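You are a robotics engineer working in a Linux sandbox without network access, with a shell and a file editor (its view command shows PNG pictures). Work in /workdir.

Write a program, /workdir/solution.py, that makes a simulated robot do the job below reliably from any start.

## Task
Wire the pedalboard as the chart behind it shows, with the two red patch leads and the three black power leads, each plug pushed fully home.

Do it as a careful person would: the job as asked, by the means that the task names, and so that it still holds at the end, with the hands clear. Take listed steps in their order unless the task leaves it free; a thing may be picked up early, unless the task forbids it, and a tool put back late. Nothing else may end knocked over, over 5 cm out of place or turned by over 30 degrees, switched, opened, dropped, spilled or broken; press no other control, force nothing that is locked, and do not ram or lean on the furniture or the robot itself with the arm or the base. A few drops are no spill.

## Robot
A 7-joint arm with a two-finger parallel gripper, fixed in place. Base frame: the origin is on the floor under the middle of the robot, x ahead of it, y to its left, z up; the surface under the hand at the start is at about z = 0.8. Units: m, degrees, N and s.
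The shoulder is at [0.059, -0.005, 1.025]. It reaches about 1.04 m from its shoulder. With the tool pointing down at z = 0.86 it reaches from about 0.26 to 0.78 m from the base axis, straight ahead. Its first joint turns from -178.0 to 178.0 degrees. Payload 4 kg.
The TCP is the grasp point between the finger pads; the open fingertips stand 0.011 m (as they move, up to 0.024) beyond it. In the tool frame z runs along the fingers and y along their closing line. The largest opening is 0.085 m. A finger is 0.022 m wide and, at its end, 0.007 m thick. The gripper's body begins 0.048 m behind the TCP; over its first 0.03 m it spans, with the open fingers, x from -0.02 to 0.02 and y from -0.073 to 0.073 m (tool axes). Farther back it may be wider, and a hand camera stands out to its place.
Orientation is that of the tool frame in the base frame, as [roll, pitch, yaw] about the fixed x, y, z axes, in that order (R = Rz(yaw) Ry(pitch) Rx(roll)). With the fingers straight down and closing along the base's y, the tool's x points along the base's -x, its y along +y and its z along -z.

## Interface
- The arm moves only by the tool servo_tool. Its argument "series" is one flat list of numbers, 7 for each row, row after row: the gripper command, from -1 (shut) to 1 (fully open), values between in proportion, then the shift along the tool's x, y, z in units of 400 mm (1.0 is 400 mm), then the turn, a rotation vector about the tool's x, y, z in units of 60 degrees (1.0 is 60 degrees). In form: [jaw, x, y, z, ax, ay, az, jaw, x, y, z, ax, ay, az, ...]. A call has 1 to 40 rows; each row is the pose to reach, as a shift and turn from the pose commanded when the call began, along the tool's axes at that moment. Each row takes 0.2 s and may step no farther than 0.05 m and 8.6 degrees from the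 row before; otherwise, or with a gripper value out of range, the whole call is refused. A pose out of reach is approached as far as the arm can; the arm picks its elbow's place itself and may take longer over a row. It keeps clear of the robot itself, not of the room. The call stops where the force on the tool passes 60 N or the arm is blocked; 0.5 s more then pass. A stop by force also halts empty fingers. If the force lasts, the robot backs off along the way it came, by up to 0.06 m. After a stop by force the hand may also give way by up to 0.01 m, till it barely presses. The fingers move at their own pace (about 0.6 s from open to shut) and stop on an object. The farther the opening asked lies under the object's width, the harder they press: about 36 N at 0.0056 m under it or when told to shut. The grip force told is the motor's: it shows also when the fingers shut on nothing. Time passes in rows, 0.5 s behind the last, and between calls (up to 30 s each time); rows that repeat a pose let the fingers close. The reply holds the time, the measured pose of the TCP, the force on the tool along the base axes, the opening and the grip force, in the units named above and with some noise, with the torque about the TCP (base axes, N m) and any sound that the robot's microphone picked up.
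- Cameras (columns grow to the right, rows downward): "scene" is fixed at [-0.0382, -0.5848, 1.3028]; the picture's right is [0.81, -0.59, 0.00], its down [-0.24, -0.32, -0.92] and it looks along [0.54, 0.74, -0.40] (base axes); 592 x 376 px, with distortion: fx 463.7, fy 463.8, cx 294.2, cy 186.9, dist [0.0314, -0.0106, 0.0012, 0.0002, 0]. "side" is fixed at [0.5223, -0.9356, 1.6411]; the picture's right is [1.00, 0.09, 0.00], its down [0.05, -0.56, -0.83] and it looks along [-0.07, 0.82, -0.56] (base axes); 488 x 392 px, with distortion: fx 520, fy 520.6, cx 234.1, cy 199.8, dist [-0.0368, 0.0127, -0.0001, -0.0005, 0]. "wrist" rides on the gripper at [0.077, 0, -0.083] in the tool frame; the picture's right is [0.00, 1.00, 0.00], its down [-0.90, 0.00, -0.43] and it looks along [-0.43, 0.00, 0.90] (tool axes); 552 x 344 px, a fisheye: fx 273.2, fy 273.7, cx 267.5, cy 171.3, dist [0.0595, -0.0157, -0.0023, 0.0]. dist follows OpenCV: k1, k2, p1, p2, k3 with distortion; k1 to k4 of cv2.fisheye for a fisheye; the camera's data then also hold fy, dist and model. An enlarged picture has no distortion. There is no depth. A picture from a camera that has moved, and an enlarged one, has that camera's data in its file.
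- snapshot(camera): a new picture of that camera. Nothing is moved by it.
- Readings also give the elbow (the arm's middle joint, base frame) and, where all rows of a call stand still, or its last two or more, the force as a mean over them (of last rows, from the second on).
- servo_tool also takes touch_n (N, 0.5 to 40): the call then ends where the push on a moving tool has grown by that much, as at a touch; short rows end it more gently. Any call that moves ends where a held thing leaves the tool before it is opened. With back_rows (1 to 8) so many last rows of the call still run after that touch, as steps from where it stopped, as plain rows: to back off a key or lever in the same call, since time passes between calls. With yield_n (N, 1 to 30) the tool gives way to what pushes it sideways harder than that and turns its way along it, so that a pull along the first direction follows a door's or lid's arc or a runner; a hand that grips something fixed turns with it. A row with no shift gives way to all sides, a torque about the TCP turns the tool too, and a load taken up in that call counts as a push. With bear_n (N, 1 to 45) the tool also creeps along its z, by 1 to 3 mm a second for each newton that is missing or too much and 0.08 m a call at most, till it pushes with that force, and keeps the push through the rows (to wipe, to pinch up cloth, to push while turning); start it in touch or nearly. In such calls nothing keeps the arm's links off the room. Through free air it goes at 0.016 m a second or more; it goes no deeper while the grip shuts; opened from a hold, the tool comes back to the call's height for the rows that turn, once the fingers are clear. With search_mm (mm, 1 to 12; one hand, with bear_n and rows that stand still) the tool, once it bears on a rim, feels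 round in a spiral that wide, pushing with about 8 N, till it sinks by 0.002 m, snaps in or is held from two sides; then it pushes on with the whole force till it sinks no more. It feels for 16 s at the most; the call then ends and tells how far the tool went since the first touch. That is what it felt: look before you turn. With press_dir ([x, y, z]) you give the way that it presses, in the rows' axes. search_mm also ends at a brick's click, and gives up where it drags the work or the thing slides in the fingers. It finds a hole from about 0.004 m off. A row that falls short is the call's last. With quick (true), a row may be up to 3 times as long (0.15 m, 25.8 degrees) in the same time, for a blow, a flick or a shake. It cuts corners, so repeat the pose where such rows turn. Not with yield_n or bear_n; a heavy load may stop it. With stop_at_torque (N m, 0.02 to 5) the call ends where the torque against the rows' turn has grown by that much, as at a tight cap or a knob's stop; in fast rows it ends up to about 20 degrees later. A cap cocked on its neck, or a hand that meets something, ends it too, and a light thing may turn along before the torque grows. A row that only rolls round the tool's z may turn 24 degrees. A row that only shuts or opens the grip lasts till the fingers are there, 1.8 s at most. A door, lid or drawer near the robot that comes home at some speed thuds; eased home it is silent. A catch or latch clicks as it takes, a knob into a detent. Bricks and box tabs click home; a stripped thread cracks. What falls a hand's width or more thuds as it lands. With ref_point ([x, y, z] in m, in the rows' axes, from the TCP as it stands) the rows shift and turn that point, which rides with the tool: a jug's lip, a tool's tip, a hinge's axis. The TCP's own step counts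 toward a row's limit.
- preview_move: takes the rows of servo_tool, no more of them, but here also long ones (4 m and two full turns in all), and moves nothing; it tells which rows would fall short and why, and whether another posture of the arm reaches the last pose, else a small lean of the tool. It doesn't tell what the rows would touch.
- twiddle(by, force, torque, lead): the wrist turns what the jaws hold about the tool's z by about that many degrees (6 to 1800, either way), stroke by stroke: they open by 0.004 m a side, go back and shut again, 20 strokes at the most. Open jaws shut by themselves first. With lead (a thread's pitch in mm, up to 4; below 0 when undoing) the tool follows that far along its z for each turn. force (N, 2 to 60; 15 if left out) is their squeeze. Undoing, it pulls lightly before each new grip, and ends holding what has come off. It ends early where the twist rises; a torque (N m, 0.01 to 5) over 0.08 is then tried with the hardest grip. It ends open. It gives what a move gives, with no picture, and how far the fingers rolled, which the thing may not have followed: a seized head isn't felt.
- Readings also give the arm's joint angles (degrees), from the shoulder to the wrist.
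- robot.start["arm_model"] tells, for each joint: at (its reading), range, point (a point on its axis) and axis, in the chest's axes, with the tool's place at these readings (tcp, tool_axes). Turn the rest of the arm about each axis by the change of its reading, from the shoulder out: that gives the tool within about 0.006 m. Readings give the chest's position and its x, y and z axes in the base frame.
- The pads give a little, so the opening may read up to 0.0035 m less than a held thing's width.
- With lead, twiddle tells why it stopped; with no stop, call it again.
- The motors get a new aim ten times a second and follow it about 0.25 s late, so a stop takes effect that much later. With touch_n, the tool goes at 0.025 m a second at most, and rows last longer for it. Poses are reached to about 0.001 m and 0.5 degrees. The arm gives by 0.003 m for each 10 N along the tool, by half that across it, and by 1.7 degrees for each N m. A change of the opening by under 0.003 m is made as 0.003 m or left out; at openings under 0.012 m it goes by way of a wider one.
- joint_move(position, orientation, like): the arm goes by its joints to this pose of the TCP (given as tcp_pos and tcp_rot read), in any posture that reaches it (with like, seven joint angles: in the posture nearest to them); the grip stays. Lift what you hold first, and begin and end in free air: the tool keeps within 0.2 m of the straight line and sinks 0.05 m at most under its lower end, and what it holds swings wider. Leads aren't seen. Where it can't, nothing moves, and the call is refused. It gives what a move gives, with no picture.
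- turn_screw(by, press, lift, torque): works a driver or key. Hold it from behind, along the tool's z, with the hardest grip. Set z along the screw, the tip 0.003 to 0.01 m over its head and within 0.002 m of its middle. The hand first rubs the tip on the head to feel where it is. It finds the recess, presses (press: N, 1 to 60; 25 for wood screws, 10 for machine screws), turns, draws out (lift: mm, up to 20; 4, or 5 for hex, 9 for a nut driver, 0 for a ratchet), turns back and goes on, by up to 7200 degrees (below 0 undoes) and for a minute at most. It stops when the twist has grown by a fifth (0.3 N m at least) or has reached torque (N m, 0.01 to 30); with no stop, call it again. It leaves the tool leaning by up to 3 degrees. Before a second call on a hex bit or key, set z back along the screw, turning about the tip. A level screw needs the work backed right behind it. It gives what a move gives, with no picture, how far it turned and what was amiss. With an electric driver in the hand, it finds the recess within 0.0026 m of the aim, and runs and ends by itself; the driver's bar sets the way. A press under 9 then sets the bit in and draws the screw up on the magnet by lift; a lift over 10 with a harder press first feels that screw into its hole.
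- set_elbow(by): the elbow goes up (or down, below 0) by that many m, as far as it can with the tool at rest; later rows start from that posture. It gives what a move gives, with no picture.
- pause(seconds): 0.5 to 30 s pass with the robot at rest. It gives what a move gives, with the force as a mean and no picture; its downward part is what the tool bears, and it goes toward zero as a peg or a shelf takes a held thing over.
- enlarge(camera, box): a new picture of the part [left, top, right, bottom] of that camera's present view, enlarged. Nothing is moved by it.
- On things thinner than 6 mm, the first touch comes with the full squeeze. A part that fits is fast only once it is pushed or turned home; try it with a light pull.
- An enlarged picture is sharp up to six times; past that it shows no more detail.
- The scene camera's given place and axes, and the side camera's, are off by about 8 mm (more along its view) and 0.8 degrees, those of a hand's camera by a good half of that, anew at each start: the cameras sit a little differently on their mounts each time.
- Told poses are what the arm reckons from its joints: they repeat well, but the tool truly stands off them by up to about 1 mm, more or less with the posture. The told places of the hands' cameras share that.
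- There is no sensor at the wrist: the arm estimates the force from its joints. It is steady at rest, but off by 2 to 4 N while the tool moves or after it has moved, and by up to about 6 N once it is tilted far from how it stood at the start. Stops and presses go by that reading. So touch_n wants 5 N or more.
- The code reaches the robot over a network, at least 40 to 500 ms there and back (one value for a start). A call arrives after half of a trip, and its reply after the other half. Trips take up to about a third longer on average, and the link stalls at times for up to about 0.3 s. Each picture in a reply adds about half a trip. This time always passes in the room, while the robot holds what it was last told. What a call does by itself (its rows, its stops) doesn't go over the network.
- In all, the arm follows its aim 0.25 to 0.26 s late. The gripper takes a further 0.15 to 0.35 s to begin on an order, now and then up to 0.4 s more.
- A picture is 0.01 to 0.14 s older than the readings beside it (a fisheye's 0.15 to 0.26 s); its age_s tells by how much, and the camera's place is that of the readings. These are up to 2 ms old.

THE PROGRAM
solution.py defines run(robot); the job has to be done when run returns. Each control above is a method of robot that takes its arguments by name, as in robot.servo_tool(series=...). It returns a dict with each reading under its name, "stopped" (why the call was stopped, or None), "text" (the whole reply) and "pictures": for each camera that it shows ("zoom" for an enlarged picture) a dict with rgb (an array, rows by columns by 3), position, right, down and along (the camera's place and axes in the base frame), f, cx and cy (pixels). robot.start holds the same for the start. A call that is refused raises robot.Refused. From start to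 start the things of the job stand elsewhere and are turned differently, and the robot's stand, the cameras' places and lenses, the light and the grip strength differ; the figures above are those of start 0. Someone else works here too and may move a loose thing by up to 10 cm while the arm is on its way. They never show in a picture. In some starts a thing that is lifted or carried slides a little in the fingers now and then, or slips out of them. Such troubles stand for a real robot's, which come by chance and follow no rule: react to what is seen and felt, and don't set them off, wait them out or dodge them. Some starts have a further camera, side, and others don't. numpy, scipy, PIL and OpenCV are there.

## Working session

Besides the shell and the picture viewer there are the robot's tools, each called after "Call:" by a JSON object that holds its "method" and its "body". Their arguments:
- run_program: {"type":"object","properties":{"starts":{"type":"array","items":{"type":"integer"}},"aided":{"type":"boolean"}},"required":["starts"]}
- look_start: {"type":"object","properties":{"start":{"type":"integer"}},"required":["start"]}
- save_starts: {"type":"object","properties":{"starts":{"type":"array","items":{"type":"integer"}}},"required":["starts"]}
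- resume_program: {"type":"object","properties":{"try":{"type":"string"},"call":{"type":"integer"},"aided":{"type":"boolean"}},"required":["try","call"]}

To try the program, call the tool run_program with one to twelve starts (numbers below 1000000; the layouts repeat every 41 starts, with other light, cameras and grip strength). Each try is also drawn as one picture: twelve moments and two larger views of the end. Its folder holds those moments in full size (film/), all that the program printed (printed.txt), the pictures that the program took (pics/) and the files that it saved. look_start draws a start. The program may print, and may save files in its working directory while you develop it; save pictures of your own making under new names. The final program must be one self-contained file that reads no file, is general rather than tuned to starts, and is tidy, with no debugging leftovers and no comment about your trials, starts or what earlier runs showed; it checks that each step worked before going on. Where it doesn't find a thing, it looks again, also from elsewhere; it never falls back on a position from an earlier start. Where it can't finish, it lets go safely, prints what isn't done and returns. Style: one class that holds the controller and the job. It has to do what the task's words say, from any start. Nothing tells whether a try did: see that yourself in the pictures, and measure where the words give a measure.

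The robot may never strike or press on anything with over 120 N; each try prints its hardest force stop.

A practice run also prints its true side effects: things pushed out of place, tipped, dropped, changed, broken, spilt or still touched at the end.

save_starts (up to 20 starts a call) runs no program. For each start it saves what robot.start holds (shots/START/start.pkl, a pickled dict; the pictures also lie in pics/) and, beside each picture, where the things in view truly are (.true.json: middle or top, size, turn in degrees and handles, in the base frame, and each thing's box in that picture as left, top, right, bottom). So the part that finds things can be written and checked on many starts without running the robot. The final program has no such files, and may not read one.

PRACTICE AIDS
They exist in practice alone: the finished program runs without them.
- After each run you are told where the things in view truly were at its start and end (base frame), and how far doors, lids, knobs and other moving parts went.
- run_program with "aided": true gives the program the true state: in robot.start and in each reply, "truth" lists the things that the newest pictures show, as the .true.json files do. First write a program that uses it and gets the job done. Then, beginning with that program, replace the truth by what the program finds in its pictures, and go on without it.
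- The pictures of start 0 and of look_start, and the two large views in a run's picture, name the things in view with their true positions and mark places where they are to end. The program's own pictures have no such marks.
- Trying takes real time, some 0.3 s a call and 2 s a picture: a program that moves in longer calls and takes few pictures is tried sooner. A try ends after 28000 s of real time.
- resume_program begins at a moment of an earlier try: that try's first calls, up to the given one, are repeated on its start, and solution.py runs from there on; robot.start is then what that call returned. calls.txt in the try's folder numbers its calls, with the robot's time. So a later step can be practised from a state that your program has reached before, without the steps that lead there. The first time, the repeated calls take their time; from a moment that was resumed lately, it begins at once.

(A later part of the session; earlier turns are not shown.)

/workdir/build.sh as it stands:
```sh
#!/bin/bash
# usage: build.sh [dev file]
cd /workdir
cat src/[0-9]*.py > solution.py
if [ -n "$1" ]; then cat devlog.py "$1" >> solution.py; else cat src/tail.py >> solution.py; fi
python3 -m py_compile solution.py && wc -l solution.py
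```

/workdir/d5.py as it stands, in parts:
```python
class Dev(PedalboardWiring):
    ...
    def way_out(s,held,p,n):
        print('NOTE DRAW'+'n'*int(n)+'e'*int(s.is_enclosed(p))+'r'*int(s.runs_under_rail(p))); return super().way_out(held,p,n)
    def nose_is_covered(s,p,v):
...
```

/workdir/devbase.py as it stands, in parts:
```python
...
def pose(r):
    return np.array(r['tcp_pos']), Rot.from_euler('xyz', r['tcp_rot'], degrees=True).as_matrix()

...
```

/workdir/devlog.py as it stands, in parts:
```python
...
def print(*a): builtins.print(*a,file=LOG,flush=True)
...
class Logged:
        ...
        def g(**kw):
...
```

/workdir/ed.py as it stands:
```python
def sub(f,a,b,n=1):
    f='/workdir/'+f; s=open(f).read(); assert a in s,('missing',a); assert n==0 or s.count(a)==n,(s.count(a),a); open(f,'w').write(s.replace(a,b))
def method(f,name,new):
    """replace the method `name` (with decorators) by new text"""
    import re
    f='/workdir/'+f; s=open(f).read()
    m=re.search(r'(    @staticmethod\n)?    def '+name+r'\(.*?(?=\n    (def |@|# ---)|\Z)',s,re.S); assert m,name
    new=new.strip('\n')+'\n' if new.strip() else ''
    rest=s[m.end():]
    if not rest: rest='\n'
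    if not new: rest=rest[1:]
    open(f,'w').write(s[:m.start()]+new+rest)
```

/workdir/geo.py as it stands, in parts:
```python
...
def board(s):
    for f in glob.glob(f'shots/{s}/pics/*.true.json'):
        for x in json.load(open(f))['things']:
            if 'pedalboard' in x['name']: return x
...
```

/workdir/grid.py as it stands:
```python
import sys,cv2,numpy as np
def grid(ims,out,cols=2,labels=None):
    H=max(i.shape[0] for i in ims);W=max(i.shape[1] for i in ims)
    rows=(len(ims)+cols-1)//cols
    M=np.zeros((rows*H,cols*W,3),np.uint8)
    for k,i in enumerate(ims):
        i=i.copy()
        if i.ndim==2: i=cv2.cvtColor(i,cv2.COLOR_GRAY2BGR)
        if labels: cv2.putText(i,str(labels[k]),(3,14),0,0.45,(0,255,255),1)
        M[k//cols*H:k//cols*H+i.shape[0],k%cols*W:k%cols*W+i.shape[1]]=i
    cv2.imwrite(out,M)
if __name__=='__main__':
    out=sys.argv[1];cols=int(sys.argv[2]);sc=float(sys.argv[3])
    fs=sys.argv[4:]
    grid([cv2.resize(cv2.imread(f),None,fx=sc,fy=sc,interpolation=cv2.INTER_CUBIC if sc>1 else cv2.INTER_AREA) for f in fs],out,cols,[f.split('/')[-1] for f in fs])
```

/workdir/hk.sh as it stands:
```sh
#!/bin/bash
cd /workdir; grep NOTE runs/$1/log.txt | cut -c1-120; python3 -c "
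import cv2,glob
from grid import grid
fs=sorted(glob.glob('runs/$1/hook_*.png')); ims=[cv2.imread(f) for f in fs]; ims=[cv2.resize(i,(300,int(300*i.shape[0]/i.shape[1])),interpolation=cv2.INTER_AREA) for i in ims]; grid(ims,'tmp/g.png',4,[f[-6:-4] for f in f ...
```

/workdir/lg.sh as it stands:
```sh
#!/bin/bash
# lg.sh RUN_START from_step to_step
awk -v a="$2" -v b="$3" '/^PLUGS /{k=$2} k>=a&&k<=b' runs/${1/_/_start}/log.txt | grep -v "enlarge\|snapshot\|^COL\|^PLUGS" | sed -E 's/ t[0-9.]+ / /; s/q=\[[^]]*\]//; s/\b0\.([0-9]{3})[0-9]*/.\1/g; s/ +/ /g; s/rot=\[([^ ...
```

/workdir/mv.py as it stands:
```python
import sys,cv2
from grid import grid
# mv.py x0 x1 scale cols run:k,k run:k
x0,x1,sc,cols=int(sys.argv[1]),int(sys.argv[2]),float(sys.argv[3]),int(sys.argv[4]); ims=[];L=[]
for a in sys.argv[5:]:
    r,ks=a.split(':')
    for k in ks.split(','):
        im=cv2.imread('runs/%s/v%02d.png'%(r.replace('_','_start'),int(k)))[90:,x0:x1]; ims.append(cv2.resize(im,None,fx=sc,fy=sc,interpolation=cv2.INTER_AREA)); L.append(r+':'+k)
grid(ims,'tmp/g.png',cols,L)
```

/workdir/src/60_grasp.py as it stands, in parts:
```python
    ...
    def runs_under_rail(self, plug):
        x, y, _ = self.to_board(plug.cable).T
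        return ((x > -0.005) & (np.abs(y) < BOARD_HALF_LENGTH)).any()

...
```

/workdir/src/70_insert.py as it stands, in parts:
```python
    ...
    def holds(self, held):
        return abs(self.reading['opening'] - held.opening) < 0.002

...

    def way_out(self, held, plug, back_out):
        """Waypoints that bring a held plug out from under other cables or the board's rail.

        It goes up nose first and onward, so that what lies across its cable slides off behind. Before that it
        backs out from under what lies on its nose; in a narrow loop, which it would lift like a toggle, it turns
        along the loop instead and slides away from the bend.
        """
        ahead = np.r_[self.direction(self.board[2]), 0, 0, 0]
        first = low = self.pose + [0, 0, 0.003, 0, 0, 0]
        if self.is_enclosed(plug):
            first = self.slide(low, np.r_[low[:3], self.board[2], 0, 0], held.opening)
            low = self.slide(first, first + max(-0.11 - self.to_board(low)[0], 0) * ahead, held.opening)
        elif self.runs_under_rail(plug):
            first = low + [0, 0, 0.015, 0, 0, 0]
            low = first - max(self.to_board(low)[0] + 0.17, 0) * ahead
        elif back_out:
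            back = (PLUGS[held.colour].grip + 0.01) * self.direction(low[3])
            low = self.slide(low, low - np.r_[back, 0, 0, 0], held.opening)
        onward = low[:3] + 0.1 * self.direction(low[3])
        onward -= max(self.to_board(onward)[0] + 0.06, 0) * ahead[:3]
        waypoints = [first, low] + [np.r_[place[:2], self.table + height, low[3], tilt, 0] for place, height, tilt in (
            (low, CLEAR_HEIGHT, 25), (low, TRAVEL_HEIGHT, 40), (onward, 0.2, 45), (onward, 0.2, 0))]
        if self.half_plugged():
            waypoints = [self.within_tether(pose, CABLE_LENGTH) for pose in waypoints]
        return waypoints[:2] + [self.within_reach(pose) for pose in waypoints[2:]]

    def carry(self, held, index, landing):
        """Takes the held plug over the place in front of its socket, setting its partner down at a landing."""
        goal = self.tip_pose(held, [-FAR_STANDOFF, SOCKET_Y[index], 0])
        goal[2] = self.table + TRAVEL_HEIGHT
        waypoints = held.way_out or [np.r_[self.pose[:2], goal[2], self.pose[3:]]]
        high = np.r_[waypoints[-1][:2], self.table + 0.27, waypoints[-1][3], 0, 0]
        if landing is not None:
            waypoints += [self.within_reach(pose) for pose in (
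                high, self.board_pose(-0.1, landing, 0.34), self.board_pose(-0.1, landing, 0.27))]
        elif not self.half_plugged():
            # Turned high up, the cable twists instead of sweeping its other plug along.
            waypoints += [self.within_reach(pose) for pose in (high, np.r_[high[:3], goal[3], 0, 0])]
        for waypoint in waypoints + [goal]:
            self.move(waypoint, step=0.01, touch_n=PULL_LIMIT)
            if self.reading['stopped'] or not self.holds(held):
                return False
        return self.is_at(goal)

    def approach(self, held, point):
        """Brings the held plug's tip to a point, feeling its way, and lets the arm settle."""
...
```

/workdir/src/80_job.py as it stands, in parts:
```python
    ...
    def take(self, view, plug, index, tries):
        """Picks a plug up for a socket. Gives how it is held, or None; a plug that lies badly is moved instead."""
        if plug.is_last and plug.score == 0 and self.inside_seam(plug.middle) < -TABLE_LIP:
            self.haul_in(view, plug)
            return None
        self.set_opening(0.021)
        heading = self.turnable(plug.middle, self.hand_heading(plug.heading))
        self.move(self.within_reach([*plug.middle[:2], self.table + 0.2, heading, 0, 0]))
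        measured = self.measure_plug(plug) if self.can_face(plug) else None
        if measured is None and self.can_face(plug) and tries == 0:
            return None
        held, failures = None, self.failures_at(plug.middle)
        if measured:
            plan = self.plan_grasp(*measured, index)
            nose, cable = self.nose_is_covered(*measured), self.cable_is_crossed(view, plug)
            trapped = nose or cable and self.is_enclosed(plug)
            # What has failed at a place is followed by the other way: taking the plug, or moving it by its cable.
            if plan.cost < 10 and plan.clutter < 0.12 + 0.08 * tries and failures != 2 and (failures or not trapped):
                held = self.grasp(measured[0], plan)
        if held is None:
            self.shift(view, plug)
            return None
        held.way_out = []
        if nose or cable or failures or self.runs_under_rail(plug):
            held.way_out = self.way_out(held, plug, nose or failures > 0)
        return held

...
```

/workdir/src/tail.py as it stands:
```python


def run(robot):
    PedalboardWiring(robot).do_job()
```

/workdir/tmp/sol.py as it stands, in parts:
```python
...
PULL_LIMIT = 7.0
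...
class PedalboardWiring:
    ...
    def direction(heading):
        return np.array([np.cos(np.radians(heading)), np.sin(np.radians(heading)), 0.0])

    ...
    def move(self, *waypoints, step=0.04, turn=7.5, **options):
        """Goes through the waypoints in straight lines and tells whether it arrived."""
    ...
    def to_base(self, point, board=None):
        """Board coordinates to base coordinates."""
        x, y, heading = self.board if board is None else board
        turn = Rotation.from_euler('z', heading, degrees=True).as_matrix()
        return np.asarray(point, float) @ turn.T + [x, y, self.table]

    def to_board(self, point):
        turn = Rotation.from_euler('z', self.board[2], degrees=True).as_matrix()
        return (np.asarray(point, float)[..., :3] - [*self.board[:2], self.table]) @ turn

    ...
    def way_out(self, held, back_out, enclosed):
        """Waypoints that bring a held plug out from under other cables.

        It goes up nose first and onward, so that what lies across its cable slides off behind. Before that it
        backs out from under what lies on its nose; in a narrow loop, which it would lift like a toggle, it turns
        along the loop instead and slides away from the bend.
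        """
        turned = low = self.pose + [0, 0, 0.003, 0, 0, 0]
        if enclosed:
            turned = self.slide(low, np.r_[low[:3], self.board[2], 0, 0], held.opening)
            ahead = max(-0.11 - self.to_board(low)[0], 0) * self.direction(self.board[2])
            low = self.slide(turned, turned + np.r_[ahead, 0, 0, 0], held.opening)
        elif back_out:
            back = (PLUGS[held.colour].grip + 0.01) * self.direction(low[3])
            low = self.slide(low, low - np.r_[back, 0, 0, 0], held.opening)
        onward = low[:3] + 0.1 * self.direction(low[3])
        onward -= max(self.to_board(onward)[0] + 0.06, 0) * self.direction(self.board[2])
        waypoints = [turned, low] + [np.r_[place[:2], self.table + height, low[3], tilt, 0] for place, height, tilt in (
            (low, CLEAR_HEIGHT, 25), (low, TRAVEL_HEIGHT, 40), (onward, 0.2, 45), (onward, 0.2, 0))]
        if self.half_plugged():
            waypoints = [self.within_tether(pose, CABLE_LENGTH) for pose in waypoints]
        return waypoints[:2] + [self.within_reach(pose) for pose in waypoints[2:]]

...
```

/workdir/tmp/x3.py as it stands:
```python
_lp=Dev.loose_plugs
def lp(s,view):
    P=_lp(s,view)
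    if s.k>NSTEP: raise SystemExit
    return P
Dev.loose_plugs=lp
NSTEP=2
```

```bash
cd /workdir && ./lg.sh 039_48 1 1 | sed -n '/^HELD/,$p' | cut -c1-100 | head -12; python3 - <<'E'
import cv2,glob,re
from grid import grid
d='runs/039_start48'
ims=[cv2.imread(d+'/v%02d.png'%k)[90:450,150:750] for k in (1,2)]
f=sorted(glob.glob('runs/038_start48/pics/*_zoom.png'),key=lambda f:int(f.split('/')[-1].split('_')[0]))
ims+=[cv2.resize(cv2.imread(f[i]),(600,360),interpolation=cv2.INTER_AREA) for i in (1,4)]
grid(ims,'tmp/g.png',2,['1','2','c','c'])
E
```

```text
HELD namespace(colour='red', tip=array([-.049, -0. , .018]), lean=0, opening=.014, taken_at=array([ 
NOTE DRAWr
 #16 s3 {T7.0} b=[-.082 .088 .043] r117.7 F=[-0.1, -1.0, 0.0] op=.014 
 #17 s10 {T7.0} b=[-.123 .090 .044 ] r117.6 F=[-1.5, 3.3, -0.7] op=.013 stopped in row 6: the force 
NOTE carryfail .013 True [-0.12 0.09 0.04]
NOTE held
 #18 s5 b=[-.123 .089 .043] r117.6 F=[-1.4, 4.2, -1.9] op=.013 {'mean force': [-1.36, 4.1, -1.86]}
 #19 s10 {T7.0} b=[-.083 .086 .043] r117.7 F=[-1.0, 0.5, -1.9] op=.013 
 #20 s5 {T8} b=[-.084 .086 .027] r117.7 F=[-0.3, -1.2, -0.3] op=.013 
 #21 s2 b=[-.083 .086 .028 ] r117.7 F=[-0.6, -1.2, -1.4] op=.022 {'mean force': [-0.64, -1.11, -1.14
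 #22 s23 {T7.0} b=[-.083 .086 .130] r117.7 F=[-0.6, 0.4, -0.7] op=.022 
 #23 s19 b=[-.119 .000 .309] r-134.2 F=[-0.6, -0.1, -0.9] op=.084 {'mean force': [-0.51, 0.02, -0.83
```

View /workdir/tmp/g.png

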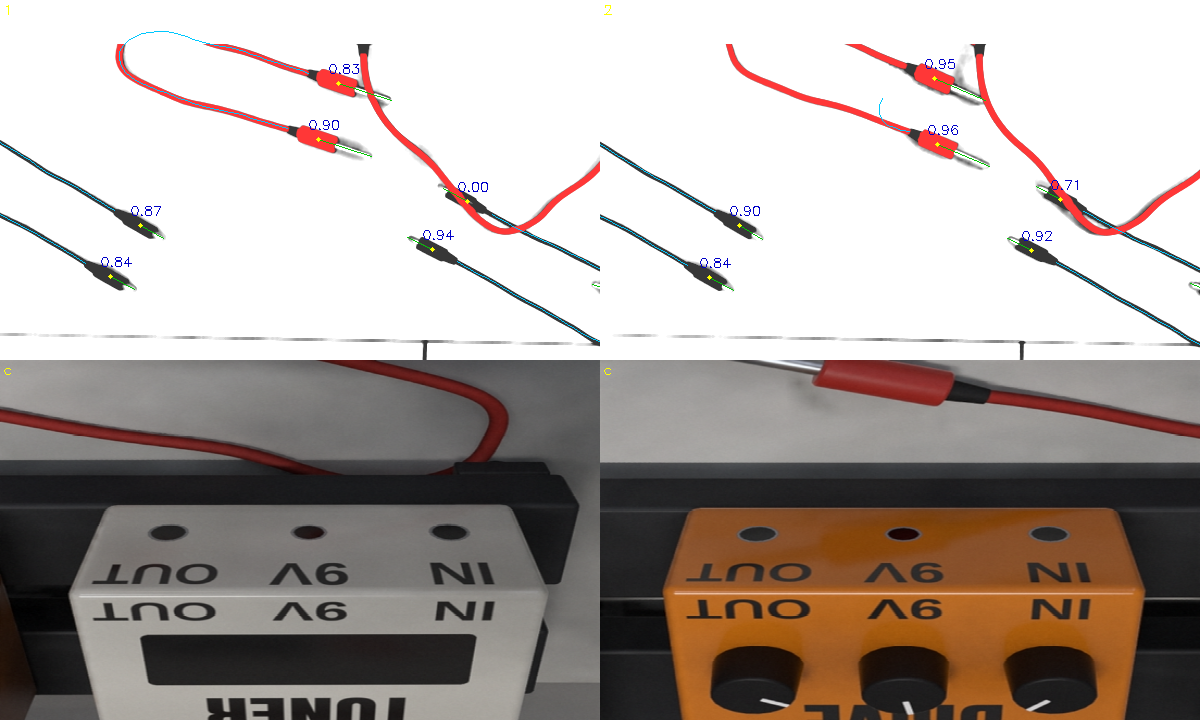

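```bash
cd /workdir && python3 - <<'E'
from ed import *
sub('src/70_insert.py','''        elif self.runs_under_rail(plug):
            first = low + [0, 0, 0.015, 0, 0, 0]
            low = first - max(self.to_board(low)[0] + 0.17, 0) * ahead
''','')
sub('src/70_insert.py',"other cables or the board's rail.","other cables.")
sub('src/70_insert.py','''    def way_out(self, held, plug, back_out):''','''    def pull_from_rail(self, held):
        """Draws the held plug away from the board, firmly enough to free a cable that is wedged under it."""
        away = max(self.to_board(self.pose)[0] + 0.17, 0) * np.r_[self.direction(self.board[2]), 0, 0, 0]
        low = self.pose + [0, 0, 0.018, 0, 0, 0]
        self.move(low, low - away, step=0.003, touch_n=2 * PULL_LIMIT)
        held.taken_at = held.taken_at - away / 2

    def way_out(self, held, plug, back_out):''')
sub('src/80_job.py','''        if nose or cable or failures or self.runs_under_rail(plug):
''','''        if self.runs_under_rail(plug):
            self.pull_from_rail(held)
        elif nose or cable or failures:
''')
sub('d5.py',"+'r'*int(s.runs_under_rail(p))","")
sub('d5.py','''    def way_out(''','''    def pull_from_rail(s,h):
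        print('NOTE RAIL'); super().pull_from_rail(h)
    def way_out(''')
E
python3 mkres.py 038_48 3 tmp/x3.py
```

```text
1906 solution.py
call 93
```

Call:
{"method": "resume_program", "body": {"try": "038_start48", "call": 93}}

```text
start 48: the program ran to its end; ended at 329 s after 75 calls; force stops 0; side effects: none; picture: runs/040_start48/film.png
truly, at the start (base frame, m): red patch lead middle [0.341, 0.458, 0.803]; patch plug middle [0.374, 0.343, 0.807], turned 30.0 degrees; patch plug middle [0.416, 0.365, 0.807], turned -161.0 degrees; red patch lead middle [0.544, 0.098, 0.803]; patch plug middle [0.484, 0.203, 0.807], turned 176.0 degrees; patch plug middle [0.53, 0.215, 0.807], turned 48.0 degrees; black power lead middle [0.165, 0.5, 0.802]; power plug middle [0.172, 0.389, 0.805], turned -176.0 degrees; power plug middle [0.218, 0.402, 0.805], turned 141.0 degrees; black power lead middle [0.429, 0.128, 0.802]; power plug middle [0.373, 0.224, 0.805], turned -173.0 degrees; power plug middle [0.419, 0.239, 0.805], turned 31.0 degrees; black power lead middle [0.524, 0.008, 0.802]; power plug middle [0.456, 0.097, 0.806], turned -16.0 degrees; power plug middle [0.499, 0.118, 0.805], turned 30.0 degrees
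truly, at the end (base frame, m): red patch lead middle [0.324, 0.352, 0.814]; patch plug middle [0.401, 0.261, 0.808], turned 23.0 degrees; patch plug middle [0.414, 0.295, 0.807], turned 43.0 degrees; red patch lead middle [0.483, 0.153, 0.827]; patch plug middle [0.434, 0.292, 0.849], turned 140.0 degrees; patch plug middle [0.622, 0.192, 0.849], turned 148.0 degrees; black power lead middle [0.165, 0.5, 0.802]; power plug middle [0.172, 0.389, 0.805], turned -176.0 degrees; power plug middle [0.218, 0.402, 0.805], turned 141.0 degrees; black power lead middle [0.431, 0.128, 0.802]; power plug middle [0.373, 0.225, 0.806], turned 156.0 degrees; power plug middle [0.434, 0.242, 0.806], turned 101.0 degrees; black power lead middle [0.566, 0.067, 0.808]; power plug middle [0.515, 0.16, 0.809], turned -87.0 degrees; power plug middle [0.487, 0.136, 0.806], turned -124.0 degrees; pedalboard middle [0.503, 0.329, 0.845], turned -28.0 degrees
```

```bash
cd /workdir && ./lg.sh 040_48 1 1 | sed -n '/^HELD/,$p' | cut -c1-100 | head -12; grep "^NOTE\|^STEP" runs/040_start48/log.txt; echo; ./lg.sh 038_48 8 12 | grep -A7 "^HELD.*red" | cut -c1-90; python3 mv.py 130 830 0.55 3 040_48:1,2,3
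```

```text
HELD namespace(colour='red', tip=array([-.049, -0. , .019]), lean=0, opening=.014, taken_at=array([ 
NOTE RAIL
 #16 s38 {T14.0} b=[-.166 .090 .044] r117.6 F=[-0.9, 9.7, -2.4] op=.013 
 #17 s10 {T7.0} b=[-.168 .089 .127] r117.6 F=[-1.6, 7.0, -4.4] op=.013 
 #18 s16 {T7.0} b=[-.169 .088 .179] r117.7 F=[-1.0, 0.1, -3.4] op=.013 stopped in row 7: the force o
NOTE carryfail .013 True [-0.17 0.09 0.18]
NOTE held
 #19 s13 b=[-.167 .088 .091] r117.7 F=[-1.7, -0.1, 0.0] op=.013 {'mean force': [-1.59, -0.19, -0.06]
 #20 s10 {T7.0} b=[-.125 .089 .091] r117.8 F=[-1.5, -1.2, 0.3] op=.013 
 #21 s14 {T8} b=[-.126 .089 .057] r117.8 F=[-1.1, -4.1, 0.8] op=.013 stopped in row 10: the force on
 #22 s7 {T8} b=[-.125 .089 .057] r117.8 F=[-1.6, -1.3, 1.3] op=.013 stopped in row 3: the force on t
 #23 s7 {T8} b=[-.125 .088 .057] r117.8 F=[-0.7, -1.1, -1.4] op=.013 stopped in row 3: the force on 
NOTE guess [-0.13 -0.03]
STEP 1 red [-0.083  0.086] -108 -> 3 0.2857
NOTE RAIL
NOTE carryfail 0.0135 True [-0.17  0.09  0.18]
NOTE held
NOTE moved [-13.6 -72.8  18.4]
NOTE located [-1.7 -4.3 -2.1]
NOTE moved [ 0.1 -3.3  1. ]
NOTE located [-0.1  3.2 -1. ]
NOTE guess [0.11 0.42]
STEP 2 black [-0.169 -0.072] 55 -> 8 None
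NOTE nose
NOTE guess [0.11 0.43]

HELD namespace(colour='red', tip=array([-.049 , -0. , .018]), lean=0, opening=.013, taken_
 #226 s12 {T7.0} b=[-.084 .074 .093] r113.3 F=[-1.1, 3.7, -3.4] op=.013 stopped in row 8: 
NOTE carryfail .013 True [-0.08 0.07 0.09]
NOTE held
 #227 s5 b=[-.085 .073 .089] r113.3 F=[-1.7, 1.1, -1.4] op=.013 {'mean force': [-1.25, 1.4
 #228 s2 {T7.0} b=[-.085 .072 .089] r113.3 F=[-2.0, 4.5, -2.9] op=.013 
 #229 s14 {T8} b=[-.086 .069 .028 ] r113.3 F=[-1.2, 0.3, -1.8] op=.013 
 #230 s2 b=[-.086 .069 .028] r113.3 F=[-1.4, 0.7, -1.6] op=.022 {'mean force': [-1.36, 0.5
--
HELD namespace(colour='red', tip=array([-.048, -0. , .018]), lean=0, opening=.014, taken_a
NOTE DRAW
 #324 s2 {T7.0} b=[-.087 .063 .029] r107.8 F=[-0.5, 0.1, 0.7] op=.014 
 #325 s2 {T7.0} b=[-.087 .063 .029 ] r107.8 F=[-0.5, 0.2, 0.8] op=.014 
 #326 s8 {T7.0} b=[-.086 .066 .067] r107.9 F=[0.6, -0.2, -0.7] op=.013 stopped in row 6: t
NOTE carryfail .013 True [-0.09 0.07 0.07]
 #327 s6 {T7.0} b=[-.086 .066 .089] r107.8 F=[1.0, 0.4, -2.3] op=.013 
 #328 s4 {T7.0} b=[-.087 .063 .090] r107.5 F=[-1.9, -0.2, -0.2] op=.013 
--
HELD namespace(colour='red', tip=array([-.048, -0. , .019]), lean=0, opening=.014, taken_a
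NOTE DRAWn
 #348 s2 {T7.0} b=[-.087 .063 .029] r110.1 F=[1.8, 1.4, 0.1] op=.014 
 #349 s7 {T7.0} b=[-.062 .116 .029 ] r110.1 F=[1.3, 0.2, -0.5] op=.014 
 #350 s8 {T7.0} b=[-.061 .115 .089] r109.9 F=[-1.7, -0.5, -0.8] op=.014 
 #351 s6 {T7.0} b=[-.061 .116 .129] r110.3 F=[-0.6, -0.7, -0.8] op=.014 
 #352 s14 {T7.0} b=[-.105 .025 .200] r110.4 F=[0.4, 0.0, -1.4] op=.014 
 #353 s8 {T7.0} b=[-.105 .025 0.2 ] r110.1 F=[1.6, 0.3, -1.6] op=.014 
```

View /workdir/tmp/g.png

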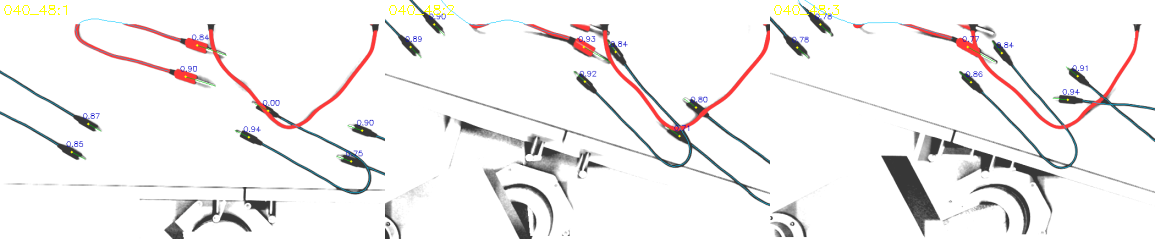

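```bash
cd /workdir && python3 - <<'E'
from ed import *
method('src/70_insert.py','pull_from_rail','')
sub('src/80_job.py','''        if self.runs_under_rail(plug):
            self.pull_from_rail(held)
        elif nose or cable or failures:
            held.way_out = self.way_out(held, plug, nose or failures > 0)
''','''        back_out = nose or failures > 0 or self.runs_under_rail(plug)
        if back_out or cable:
            held.way_out = self.way_out(held, plug, back_out)
''')
sub('d5.py','''    def pull_from_rail(s,h):
        print('NOTE RAIL'); super().pull_from_rail(h)
''','')
E
cat > tmp/x4.py <<'E'
_move=Dev.move; _carry=Dev.carry
Dev.film=False; Dev.nf=0
def shot(s):
    cam='scene'; c=s.robot.start['pictures'][cam]; p=s.to_base([-0.02,0.2,0.02])
    d=p-np.array(c['position']); u=c['cx']+c['f']*(d@c['right'])/(d@c['along']); v=c['cy']+c['f']*(d@c['down'])/(d@c['along'])
    z=s.robot.enlarge(camera=cam,box=[int(u-40),int(v-30),int(u+40),int(v+30)])['pictures']['zoom']; s.nf+=1; cv2.imwrite('hook_%02d.png'%s.nf,z['rgb'][:,:,::-1])
def move(s,*a,**k):
    d=np.abs(a[-1]-s.pose).max()
    r=_move(s,*a,**k)
    if s.film and d>0.02 and s.nf<11: print('NOTE mv',s.nf+1,r,s.to_board(s.pose).round(2),s.pose[3:].round(),s.reading['force']); shot(s)
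    return r
def carry(s,held,index,landing):
    s.film=True; r=_carry(s,held,index,landing); raise SystemExit
Dev.carry=carry; Dev.move=move
_take=Dev.take
def take(s,*a):
    shot(s); return _take(s,*a)
Dev.take=take
E
python3 mkres.py 038_48 3 tmp/x4.py
```

```text
1907 solution.py
call 93
```

Call:
{"method": "resume_program", "body": {"try": "038_start48", "call": 93}}

```text
start 48: the program ran to its end; ended at 228 s after 25 calls; force stops 0; side effects: patch lead a is still touched; picture: runs/041_start48/film.png
truly, at the start (base frame, m): red patch lead middle [0.341, 0.458, 0.803]; patch plug middle [0.374, 0.343, 0.807], turned 30.0 degrees; patch plug middle [0.416, 0.365, 0.807], turned -161.0 degrees; red patch lead middle [0.544, 0.098, 0.803]; patch plug middle [0.484, 0.203, 0.807], turned 176.0 degrees; patch plug middle [0.53, 0.215, 0.807], turned 48.0 degrees; black power lead middle [0.165, 0.5, 0.802]; power plug middle [0.172, 0.389, 0.805], turned -176.0 degrees; power plug middle [0.218, 0.402, 0.805], turned 141.0 degrees; black power lead middle [0.429, 0.128, 0.802]; power plug middle [0.373, 0.224, 0.805], turned -173.0 degrees; power plug middle [0.419, 0.239, 0.805], turned 31.0 degrees; black power lead middle [0.524, 0.008, 0.802]; power plug middle [0.456, 0.097, 0.806], turned -16.0 degrees; power plug middle [0.499, 0.118, 0.805], turned 30.0 degrees
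truly, at the end (base frame, m): red patch lead middle [0.34, 0.443, 0.834]; patch plug middle [0.364, 0.365, 0.944], turned 112.0 degrees; patch plug middle [0.455, 0.38, 0.807], turned 52.0 degrees; red patch lead middle [0.463, 0.232, 0.83]; patch plug middle [0.455, 0.379, 0.849], turned 122.0 degrees; patch plug middle [0.608, 0.232, 0.849], turned 133.0 degrees; black power lead middle [0.165, 0.5, 0.802]; power plug middle [0.172, 0.389, 0.805], turned -176.0 degrees; power plug middle [0.218, 0.402, 0.805], turned 141.0 degrees; black power lead middle [0.43, 0.128, 0.802]; power plug middle [0.374, 0.226, 0.806], turned -164.0 degrees; power plug middle [0.419, 0.239, 0.806], turned 76.0 degrees; black power lead middle [0.524, 0.008, 0.802]; power plug middle [0.456, 0.097, 0.806], turned -23.0 degrees; power plug middle [0.499, 0.118, 0.805], turned 30.0 degrees; pedalboard middle [0.532, 0.396, 0.845], turned -44.0 degrees
```

```bash
cd /workdir && ./hk.sh 041_start48
```

```text
NOTE guess [-0.13 -0.03]
NOTE DRAWn
NOTE mv 2 True [-0.06  0.14  0.03] [-63.  -0.   0.] [-1.1, -1.3, -0.1]
NOTE mv 3 True [-0.06  0.15  0.09] [-63.  25.  -0.] [0.4, -0.9, 0.1]
NOTE mv 4 True [-0.06  0.14  0.13] [-62.  40.  -0.] [-0.4, -1.1, -2.3]
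NOTE mv 5 False [-0.07  0.12  0.15] [-63.  41.   0.] [-0.2, -1.1, -0.7]
NOTE carryfail 0.0135 True [-0.07  0.12  0.15]
```

View /workdir/tmp/g.png

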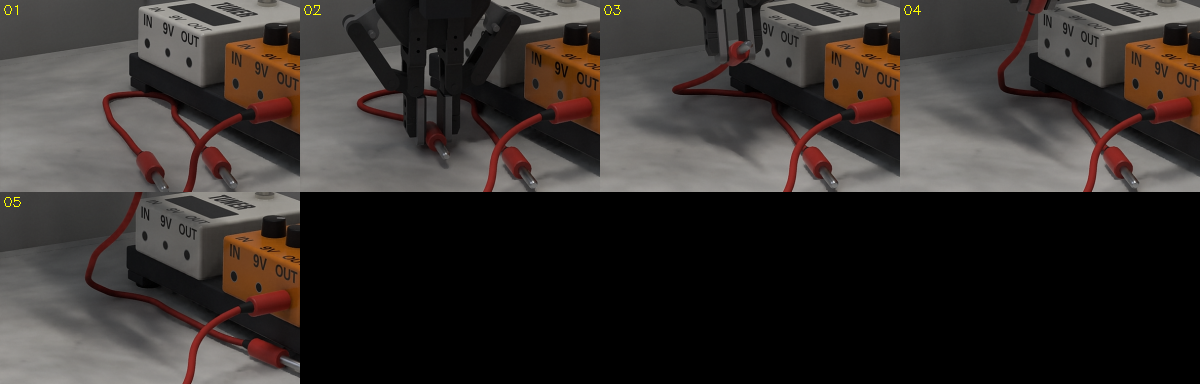

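```bash
cd /workdir && python3 - <<'E'
from ed import *
sub('src/70_insert.py','''            self.move(waypoint, step=0.01, touch_n=PULL_LIMIT)
            if self.reading['stopped'] or not self.holds(held):
''','''            self.move(waypoint, step=0.01, touch_n=PULL_LIMIT)
            if self.reading['stopped'] and np.linalg.norm(self.reading['force']) < 3:
                # The pull has gone, so the cable has come free with a jerk.
                self.move(waypoint, step=0.01, touch_n=PULL_LIMIT)
            if self.reading['stopped'] or not self.holds(held):
''')
E
./build.sh d5.py
```

```text
1882 solution.py
```

Call:
{"method": "run_program", "body": {"starts": [71,72,73,74,77,78,80,89]}}

```text
start 71: the program ran to its end; ended at 1121 s after 521 calls; force stops 0; side effects: none; picture: runs/042_start71/film.png
truly, at the start (base frame, m): red patch lead middle [0.335, 0.571, 0.803]; patch plug middle [0.394, 0.481, 0.807], turned 97.0 degrees; patch plug middle [0.427, 0.515, 0.807], turned -161.0 degrees; red patch lead middle [0.676, 0.294, 0.803]; patch plug middle [0.56, 0.323, 0.807], turned -128.0 degrees; patch plug middle [0.58, 0.366, 0.807], turned -144.0 degrees; black power lead middle [0.187, 0.662, 0.802]; power plug middle [0.243, 0.565, 0.805], turned 61.0 degrees; power plug middle [0.277, 0.598, 0.805], turned -140.0 degrees; black power lead middle [0.517, 0.33, 0.802]; power plug middle [0.441, 0.41, 0.805], turned -153.0 degrees; power plug middle [0.481, 0.437, 0.805], turned 45.0 degrees; black power lead middle [0.652, 0.162, 0.802]; power plug middle [0.541, 0.175, 0.805], turned -120.0 degrees; power plug middle [0.556, 0.22, 0.805], turned 80.0 degrees
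truly, at the end (base frame, m): red patch lead middle [0.306, 0.541, 0.826]; patch plug middle [0.401, 0.593, 0.849], turned -53.0 degrees; patch plug middle [0.357, 0.637, 0.849], turned 139.0 degrees; red patch lead middle [0.449, 0.404, 0.827]; patch plug middle [0.445, 0.549, 0.849], turned 134.0 degrees; patch plug middle [0.596, 0.399, 0.849], turned 133.0 degrees; black power lead middle [0.345, 0.508, 0.831]; power plug middle [0.491, 0.494, 0.849], turned -48.0 degrees; power plug middle [0.329, 0.654, 0.849], turned 141.0 degrees; black power lead middle [0.394, 0.446, 0.824]; power plug middle [0.418, 0.566, 0.849], turned -28.0 degrees; power plug middle [0.516, 0.469, 0.849], turned -32.0 degrees; black power lead middle [0.503, 0.334, 0.825]; power plug middle [0.541, 0.444, 0.849], turned 102.0 degrees; power plug middle [0.613, 0.372, 0.849], turned 129.0 degrees; pedalboard middle [0.522, 0.564, 0.845], turned -45.0 degrees

start 72: the program ran to its end; ended at 1174 s after 477 calls; force stops 0; side effects: none; picture: runs/042_start72/film.png
truly, at the start (base frame, m): red patch lead middle [0.223, 0.544, 0.803]; patch plug middle [0.262, 0.432, 0.807], turned 130.0 degrees; patch plug middle [0.303, 0.456, 0.807], turned -160.0 degrees; red patch lead middle [0.511, 0.204, 0.803]; patch plug middle [0.408, 0.265, 0.807], turned -149.0 degrees; patch plug middle [0.44, 0.3, 0.807], turned -158.0 degrees; black power lead middle [0.03, 0.503, 0.802]; power plug middle [0.132, 0.457, 0.805], turned -103.0 degrees; power plug middle [0.142, 0.504, 0.805], turned -102.0 degrees; black power lead middle [0.368, 0.237, 0.803]; power plug middle [0.327, 0.305, 0.806], turned -21.0 degrees; power plug middle [0.358, 0.342, 0.805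], turned 62.0 degrees; black power lead middle [0.498, 0.096, 0.802]; power plug middle [0.416, 0.172, 0.806], turned 155.0 degrees; power plug middle [0.456, 0.2, 0.805], turned 47.0 degrees; pedalboard middle [0.463, 0.466, 0.845], turned -42.0 degrees
truly, at the end (base frame, m): red patch lead middle [0.241, 0.426, 0.828]; patch plug middle [0.341, 0.489, 0.849], turned -157.0 degrees; patch plug middle [0.294, 0.532, 0.849], turned 142.0 degrees; red patch lead middle [0.397, 0.303, 0.826]; patch plug middle [0.387, 0.447, 0.849], turned 89.0 degrees; patch plug middle [0.543, 0.304, 0.849], turned 135.0 degrees; black power lead middle [0.294, 0.408, 0.837]; power plug middle [0.267, 0.548, 0.849], turned 137.0 degrees; power plug middle [0.434, 0.394, 0.849], turned 124.0 degrees; black power lead middle [0.336, 0.381, 0.832]; power plug middle [0.359, 0.463, 0.849], turned 135.0 degrees; power plug middle [0.46, 0.37, 0.849], turned 132.0 degrees; black power lead middle [0.455, 0.233, 0.825]; power plug middle [0.486, 0.347, 0.849], turned 122.0 degrees; power plug middle [0.561, 0.277, 0.849], turned 11.0 degrees; pedalboard middle [0.463, 0.466, 0.845], turned -43.0 degrees

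start 73: the program ran to its end; ended at 1170 s after 533 calls; force stops 0; side effects: none; picture: runs/042_start73/film.png
truly, at the start (base frame, m): red patch lead middle [0.163, 0.626, 0.803]; patch plug middle [0.229, 0.527, 0.807], turned -148.0 degrees; patch plug middle [0.263, 0.561, 0.807], turned -147.0 degrees; red patch lead middle [0.346, 0.368, 0.803]; patch plug middle [0.297, 0.477, 0.807], turned 175.0 degrees; patch plug middle [0.344, 0.488, 0.807], turned 172.0 degrees; black power lead middle [0.003, 0.599, 0.802]; power plug middle [0.106, 0.557, 0.805], turned -101.0 degrees; power plug middle [0.114, 0.604, 0.805], turned -101.0 degrees; black power lead middle [0.266, 0.381, 0.802]; power plug middle [0.181, 0.454, 0.805], turned -153.0 degrees; power plug middle [0.219, 0.483, 0.805], turned 61.0 degrees; black power lead middle [0.499, 0.276, 0.802]; power plug middle [0.398, 0.325, 0.805], turned -138.0 degrees; power plug middle [0.428, 0.363, 0.805], turned 76.0 degrees
truly, at the end (base frame, m): red patch lead middle [0.203, 0.549, 0.841]; patch plug middle [0.285, 0.615, 0.849], turned 131.0 degrees; patch plug middle [0.24, 0.659, 0.849], turned 135.0 degrees; red patch lead middle [0.336, 0.425, 0.826]; patch plug middle [0.33, 0.571, 0.849], turned -41.0 degrees; patch plug middle [0.481, 0.422, 0.849], turned 133.0 degrees; black power lead middle [0.231, 0.533, 0.826]; power plug middle [0.375, 0.516, 0.849], turned 133.0 degrees; power plug middle [0.214, 0.675, 0.849], turned -62.0 degrees; black power lead middle [0.281, 0.466, 0.824]; power plug middle [0.302, 0.588, 0.849], turned -41.0 degrees; power plug middle [0.4, 0.492, 0.849], turned 130.0 degrees; black power lead middle [0.394, 0.353, 0.827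]; power plug middle [0.425, 0.467, 0.849], turned 108.0 degrees; power plug middle [0.498, 0.395, 0.849], turned 140.0 degrees; pedalboard middle [0.406, 0.587, 0.845], turned -45.0 degrees

start 74: the program ran to its end; ended at 1275 s after 550 calls; force stops 0; side effects: none; picture: runs/042_start74/film.png
truly, at the start (base frame, m): red patch lead middle [0.257, 0.498, 0.803]; patch plug middle [0.315, 0.394, 0.807], turned 140.0 degrees; patch plug middle [0.351, 0.425, 0.807], turned -150.0 degrees; red patch lead middle [0.468, 0.255, 0.803]; patch plug middle [0.374, 0.33, 0.807], turned -156.0 degrees; patch plug middle [0.411, 0.36, 0.807], turned -163.0 degrees; black power lead middle [0.048, 0.512, 0.802]; power plug middle [0.12, 0.426, 0.805], turned -139.0 degrees; power plug middle [0.149, 0.464, 0.805], turned 80.0 degrees; black power lead middle [0.374, 0.268, 0.802]; power plug middle [0.273, 0.298, 0.805], turned -116.0 degrees; power plug middle [0.288, 0.344, 0.805], turned 83.0 degrees; black power lead middle [0.518, 0.109, 0.802]; power plug middle [0.409, 0.134, 0.805], turned -125.0 degrees; power plug middle [0.429, 0.177, 0.805], turned 77.0 degrees; pedalboard middle [0.436, 0.491, 0.845], turned -47.0 degrees
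truly, at the end (base frame, m): red patch lead middle [0.2, 0.408, 0.829]; patch plug middle [0.292, 0.48, 0.849], turned 162.0 degrees; patch plug middle [0.243, 0.52, 0.849], turned 144.0 degrees; red patch lead middle [0.357, 0.296, 0.83]; patch plug middle [0.34, 0.441, 0.849], turned -11.0 degrees; patch plug middle [0.504, 0.306, 0.849], turned 139.0 degrees; black power lead middle [0.249, 0.392, 0.838]; power plug middle [0.39, 0.39, 0.849], turned -40.0 degrees; power plug middle [0.214, 0.534, 0.849], turned -42.0 degrees; black power lead middle [0.304, 0.332, 0.828]; power plug middle [0.311, 0.455, 0.849], turned -11.0 degrees; power plug middle [0.417, 0.368, 0.849], turned 137.0 degrees; black power lead middle [0.418, 0.232, 0.826]; power plug middle [0.445, 0.345, 0.849], turned 120.0 degrees; power plug middle [0.524, 0.281, 0.849], turned 135.0 degrees; pedalboard middle [0.415, 0.463, 0.845], turned -39.0 degrees
truly, parts that move: left low cupboard door turns from 0 (shut) to 108 (open) degrees: 0 at the start, 0 to 0 on the way, 0 at the end

start 77: the program ran to its end; ended at 930 s after 417 calls; force stops 0; side effects: none; picture: runs/042_start77/film.png
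truly, at the start (base frame, m): red patch lead middle [0.377, 0.486, 0.803]; patch plug middle [0.403, 0.372, 0.807], turned 112.0 degrees; patch plug middle [0.448, 0.388, 0.807], turned -168.0 degrees; red patch lead middle [0.65, 0.201, 0.803]; patch plug middle [0.534, 0.233, 0.807], turned -134.0 degrees; patch plug middle [0.556, 0.276, 0.807], turned -141.0 degrees; black power lead middle [0.251, 0.496, 0.802]; power plug middle [0.251, 0.384, 0.805], turned -178.0 degrees; power plug middle [0.297, 0.394, 0.805], turned 108.0 degrees; black power lead middle [0.515, 0.197, 0.802]; power plug middle [0.405, 0.218, 0.805], turned -124.0 degrees; power plug middle [0.424, 0.262, 0.805], turned 91.0 degrees; black power lead middle [0.659, 0.04, 0.802]; power plug middle [0.557, 0.086, 0.805], turned -135.0 degrees; power plug middle [0.586, 0.125, 0.805], turned 68.0 degrees
truly, at the end (base frame, m): red patch lead middle [0.378, 0.373, 0.827]; patch plug middle [0.475, 0.435, 0.849], turned 145.0 degrees; patch plug middle [0.432, 0.481, 0.849], turned 137.0 degrees; red patch lead middle [0.521, 0.243, 0.831]; patch plug middle [0.519, 0.391, 0.849], turned -44.0 degrees; patch plug middle [0.667, 0.238, 0.849], turned 131.0 degrees; black power lead middle [0.418, 0.361, 0.838]; power plug middle [0.563, 0.335, 0.849], turned 159.0 degrees; power plug middle [0.405, 0.498, 0.849], turned 134.0 degrees; black power lead middle [0.478, 0.28, 0.83]; power plug middle [0.492, 0.408, 0.849], turned 126.0 degrees; power plug middle [0.587, 0.309, 0.849], turned 133.0 degrees; black power lead middle [0.573, 0.174, 0.827]; power plug middle [0.612, 0.284, 0.849], turned -40.0 degrees; power plug middle [0.683, 0.21, 0.849], turned 129.0 degrees; pedalboard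 middle [0.596, 0.404, 0.845], turned -46.0 degrees

start 78: the program ran to its end; ended at 1446 s after 698 calls; force stops 0; side effects: none; picture: runs/042_start78/film.png
truly, at the start (base frame, m): red patch lead middle [0.308, 0.492, 0.803]; patch plug middle [0.362, 0.385, 0.807], turned 138.0 degrees; patch plug middle [0.399, 0.415, 0.807], turned -152.0 degrees; red patch lead middle [0.529, 0.211, 0.804]; patch plug middle [0.458, 0.308, 0.807], turned 27.0 degrees; patch plug middle [0.502, 0.326, 0.807], turned 26.0 degrees; black power lead middle [0.098, 0.525, 0.802]; power plug middle [0.17, 0.439, 0.805], turned -138.0 degrees; power plug middle [0.199, 0.477, 0.805], turned 148.0 degrees; black power lead middle [0.427, 0.247, 0.802]; power plug middle [0.325, 0.292, 0.805], turned -135.0 degrees; power plug middle [0.353, 0.33, 0.805], turned 78.0 degrees; black power lead middle [0.565, 0.133, 0.803]; power plug middle [0.456, 0.166, 0.805], turned -125.0 degrees; power plug middle [0.473, 0.178, 0.806], turned -24.0 degrees
truly, at the end (base frame, m): red patch lead middle [0.265, 0.456, 0.826]; patch plug middle [0.363, 0.52, 0.849], turned -55.0 degrees; patch plug middle [0.317, 0.562, 0.849], turned 144.0 degrees; red patch lead middle [0.429, 0.327, 0.828]; patch plug middle [0.41, 0.479, 0.849], turned -38.0 degrees; patch plug middle [0.568, 0.337, 0.849], turned 133.0 degrees; black power lead middle [0.312, 0.434, 0.832]; power plug middle [0.458, 0.426, 0.849], turned -46.0 degrees; power plug middle [0.289, 0.577, 0.849], turned 138.0 degrees; black power lead middle [0.376, 0.37, 0.822]; power plug middle [0.382, 0.494, 0.849], turned 117.0 degrees; power plug middle [0.484, 0.402, 0.849], turned 134.0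 degrees; black power lead middle [0.485, 0.28, 0.832]; power plug middle [0.511, 0.379, 0.849], turned -42.0 degrees; power plug middle [0.587, 0.311, 0.849], turned 28.0 degrees; pedalboard middle [0.486, 0.498, 0.845], turned -42.0 degrees

start 80: the program ran to its end; ended at 1995 s after 898 calls; force stops 0; side effects: none; picture: runs/042_start80/film.png
truly, at the start (base frame, m): red patch lead middle [0.304, 0.486, 0.803]; patch plug middle [0.331, 0.37, 0.807], turned 27.0 degrees; patch plug middle [0.375, 0.391, 0.807], turned 26.0 degrees; red patch lead middle [0.531, 0.238, 0.803]; patch plug middle [0.423, 0.289, 0.807], turned -144.0 degrees; patch plug middle [0.452, 0.328, 0.807], turned -157.0 degrees; black power lead middle [0.069, 0.527, 0.802]; power plug middle [0.144, 0.444, 0.805], turned 57.0 degrees; power plug middle [0.172, 0.483, 0.805], turned 62.0 degrees; black power lead middle [0.4, 0.226, 0.802]; power plug middle [0.292, 0.254, 0.805], turned -125.0 degrees; power plug middle [0.313, 0.297, 0.805], turned 86.0 degrees; black power lead middle [0.541, 0.07, 0.802]; power plug middle [0.45, 0.135, 0.805], turned -147.0 degrees; power plug middle [0.485, 0.167, 0.805], turned 66.0 degrees; pedalboard middle [0.528, 0.392, 0.845], turned -47.0 degrees
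truly, at the end (base frame, m): red patch lead middle [0.297, 0.38, 0.826]; patch plug middle [0.409, 0.423, 0.849], turned -47.0 degrees; patch plug middle [0.365, 0.469, 0.849], turned -48.0 degrees; red patch lead middle [0.453, 0.232, 0.826]; patch plug middle [0.452, 0.378, 0.849], turned 128.0 degrees; patch plug middle [0.598, 0.224, 0.849], turned 132.0 degrees; black power lead middle [0.342, 0.368, 0.83]; power plug middle [0.495, 0.321, 0.849], turned -47.0 degrees; power plug middle [0.339, 0.486, 0.849], turned 144.0 degrees; black power lead middle [0.41, 0.285, 0.834]; power plug middle [0.425, 0.396, 0.849], turned -53.0 degrees; power plug middle [0.52, 0.296, 0.849], turned -48.0 degrees; black power lead middle [0.532, 0.153, 0.829]; power plug middle [0.544, 0.271, 0.849], turned -46.0 degrees; power plug middle [0.615, 0.197, 0.849], turned 138.0 degrees; pedalboard middle [0.529, 0.391, 0.845], turned -46.0 degrees

start 89: the program ran to its end; ended at 1399 s after 590 calls; force stops 0; side effects: none; picture: runs/042_start89/film.png
truly, at the start (base frame, m): red patch lead middle [0.341, 0.458, 0.803]; patch plug middle [0.374, 0.343, 0.807], turned 30.0 degrees; patch plug middle [0.416, 0.365, 0.807], turned -161.0 degrees; red patch lead middle [0.544, 0.098, 0.803]; patch plug middle [0.484, 0.203, 0.807], turned 176.0 degrees; patch plug middle [0.53, 0.215, 0.807], turned 48.0 degrees; black power lead middle [0.165, 0.5, 0.802]; power plug middle [0.172, 0.389, 0.805], turned -176.0 degrees; power plug middle [0.218, 0.402, 0.805], turned 141.0 degrees; black power lead middle [0.429, 0.128, 0.802]; power plug middle [0.373, 0.224, 0.805], turned -173.0 degrees; power plug middle [0.419, 0.239, 0.805], turned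 31.0 degrees; black power lead middle [0.524, 0.008, 0.802]; power plug middle [0.456, 0.097, 0.806], turned -16.0 degrees; power plug middle [0.499, 0.118, 0.805], turned 30.0 degrees
truly, at the end (base frame, m): red patch lead middle [0.305, 0.378, 0.826]; patch plug middle [0.413, 0.429, 0.849], turned 141.0 degrees; patch plug middle [0.369, 0.474, 0.849], turned -48.0 degrees; red patch lead middle [0.464, 0.236, 0.827]; patch plug middle [0.457, 0.385, 0.849], turned 114.0 degrees; patch plug middle [0.607, 0.234, 0.849], turned 130.0 degrees; black power lead middle [0.349, 0.369, 0.823]; power plug middle [0.502, 0.329, 0.849], turned 138.0 degrees; power plug middle [0.342, 0.49, 0.849], turned 147.0 degrees; black power lead middle [0.401, 0.293, 0.826]; power plug middle [0.43, 0.402, 0.849], turned 116.0 degrees; power plug middle [0.527, 0.305, 0.849], turned 134.0 degrees; black power lead middle [0.513, 0.173, 0.828]; power plug middle [0.552, 0.28, 0.849], turned 135.0 degrees; power plug middle [0.624, 0.207, 0.849], turned 83.0 degrees; pedalboard middle [0.534, 0.4, 0.845], turned -45.0 degrees
```

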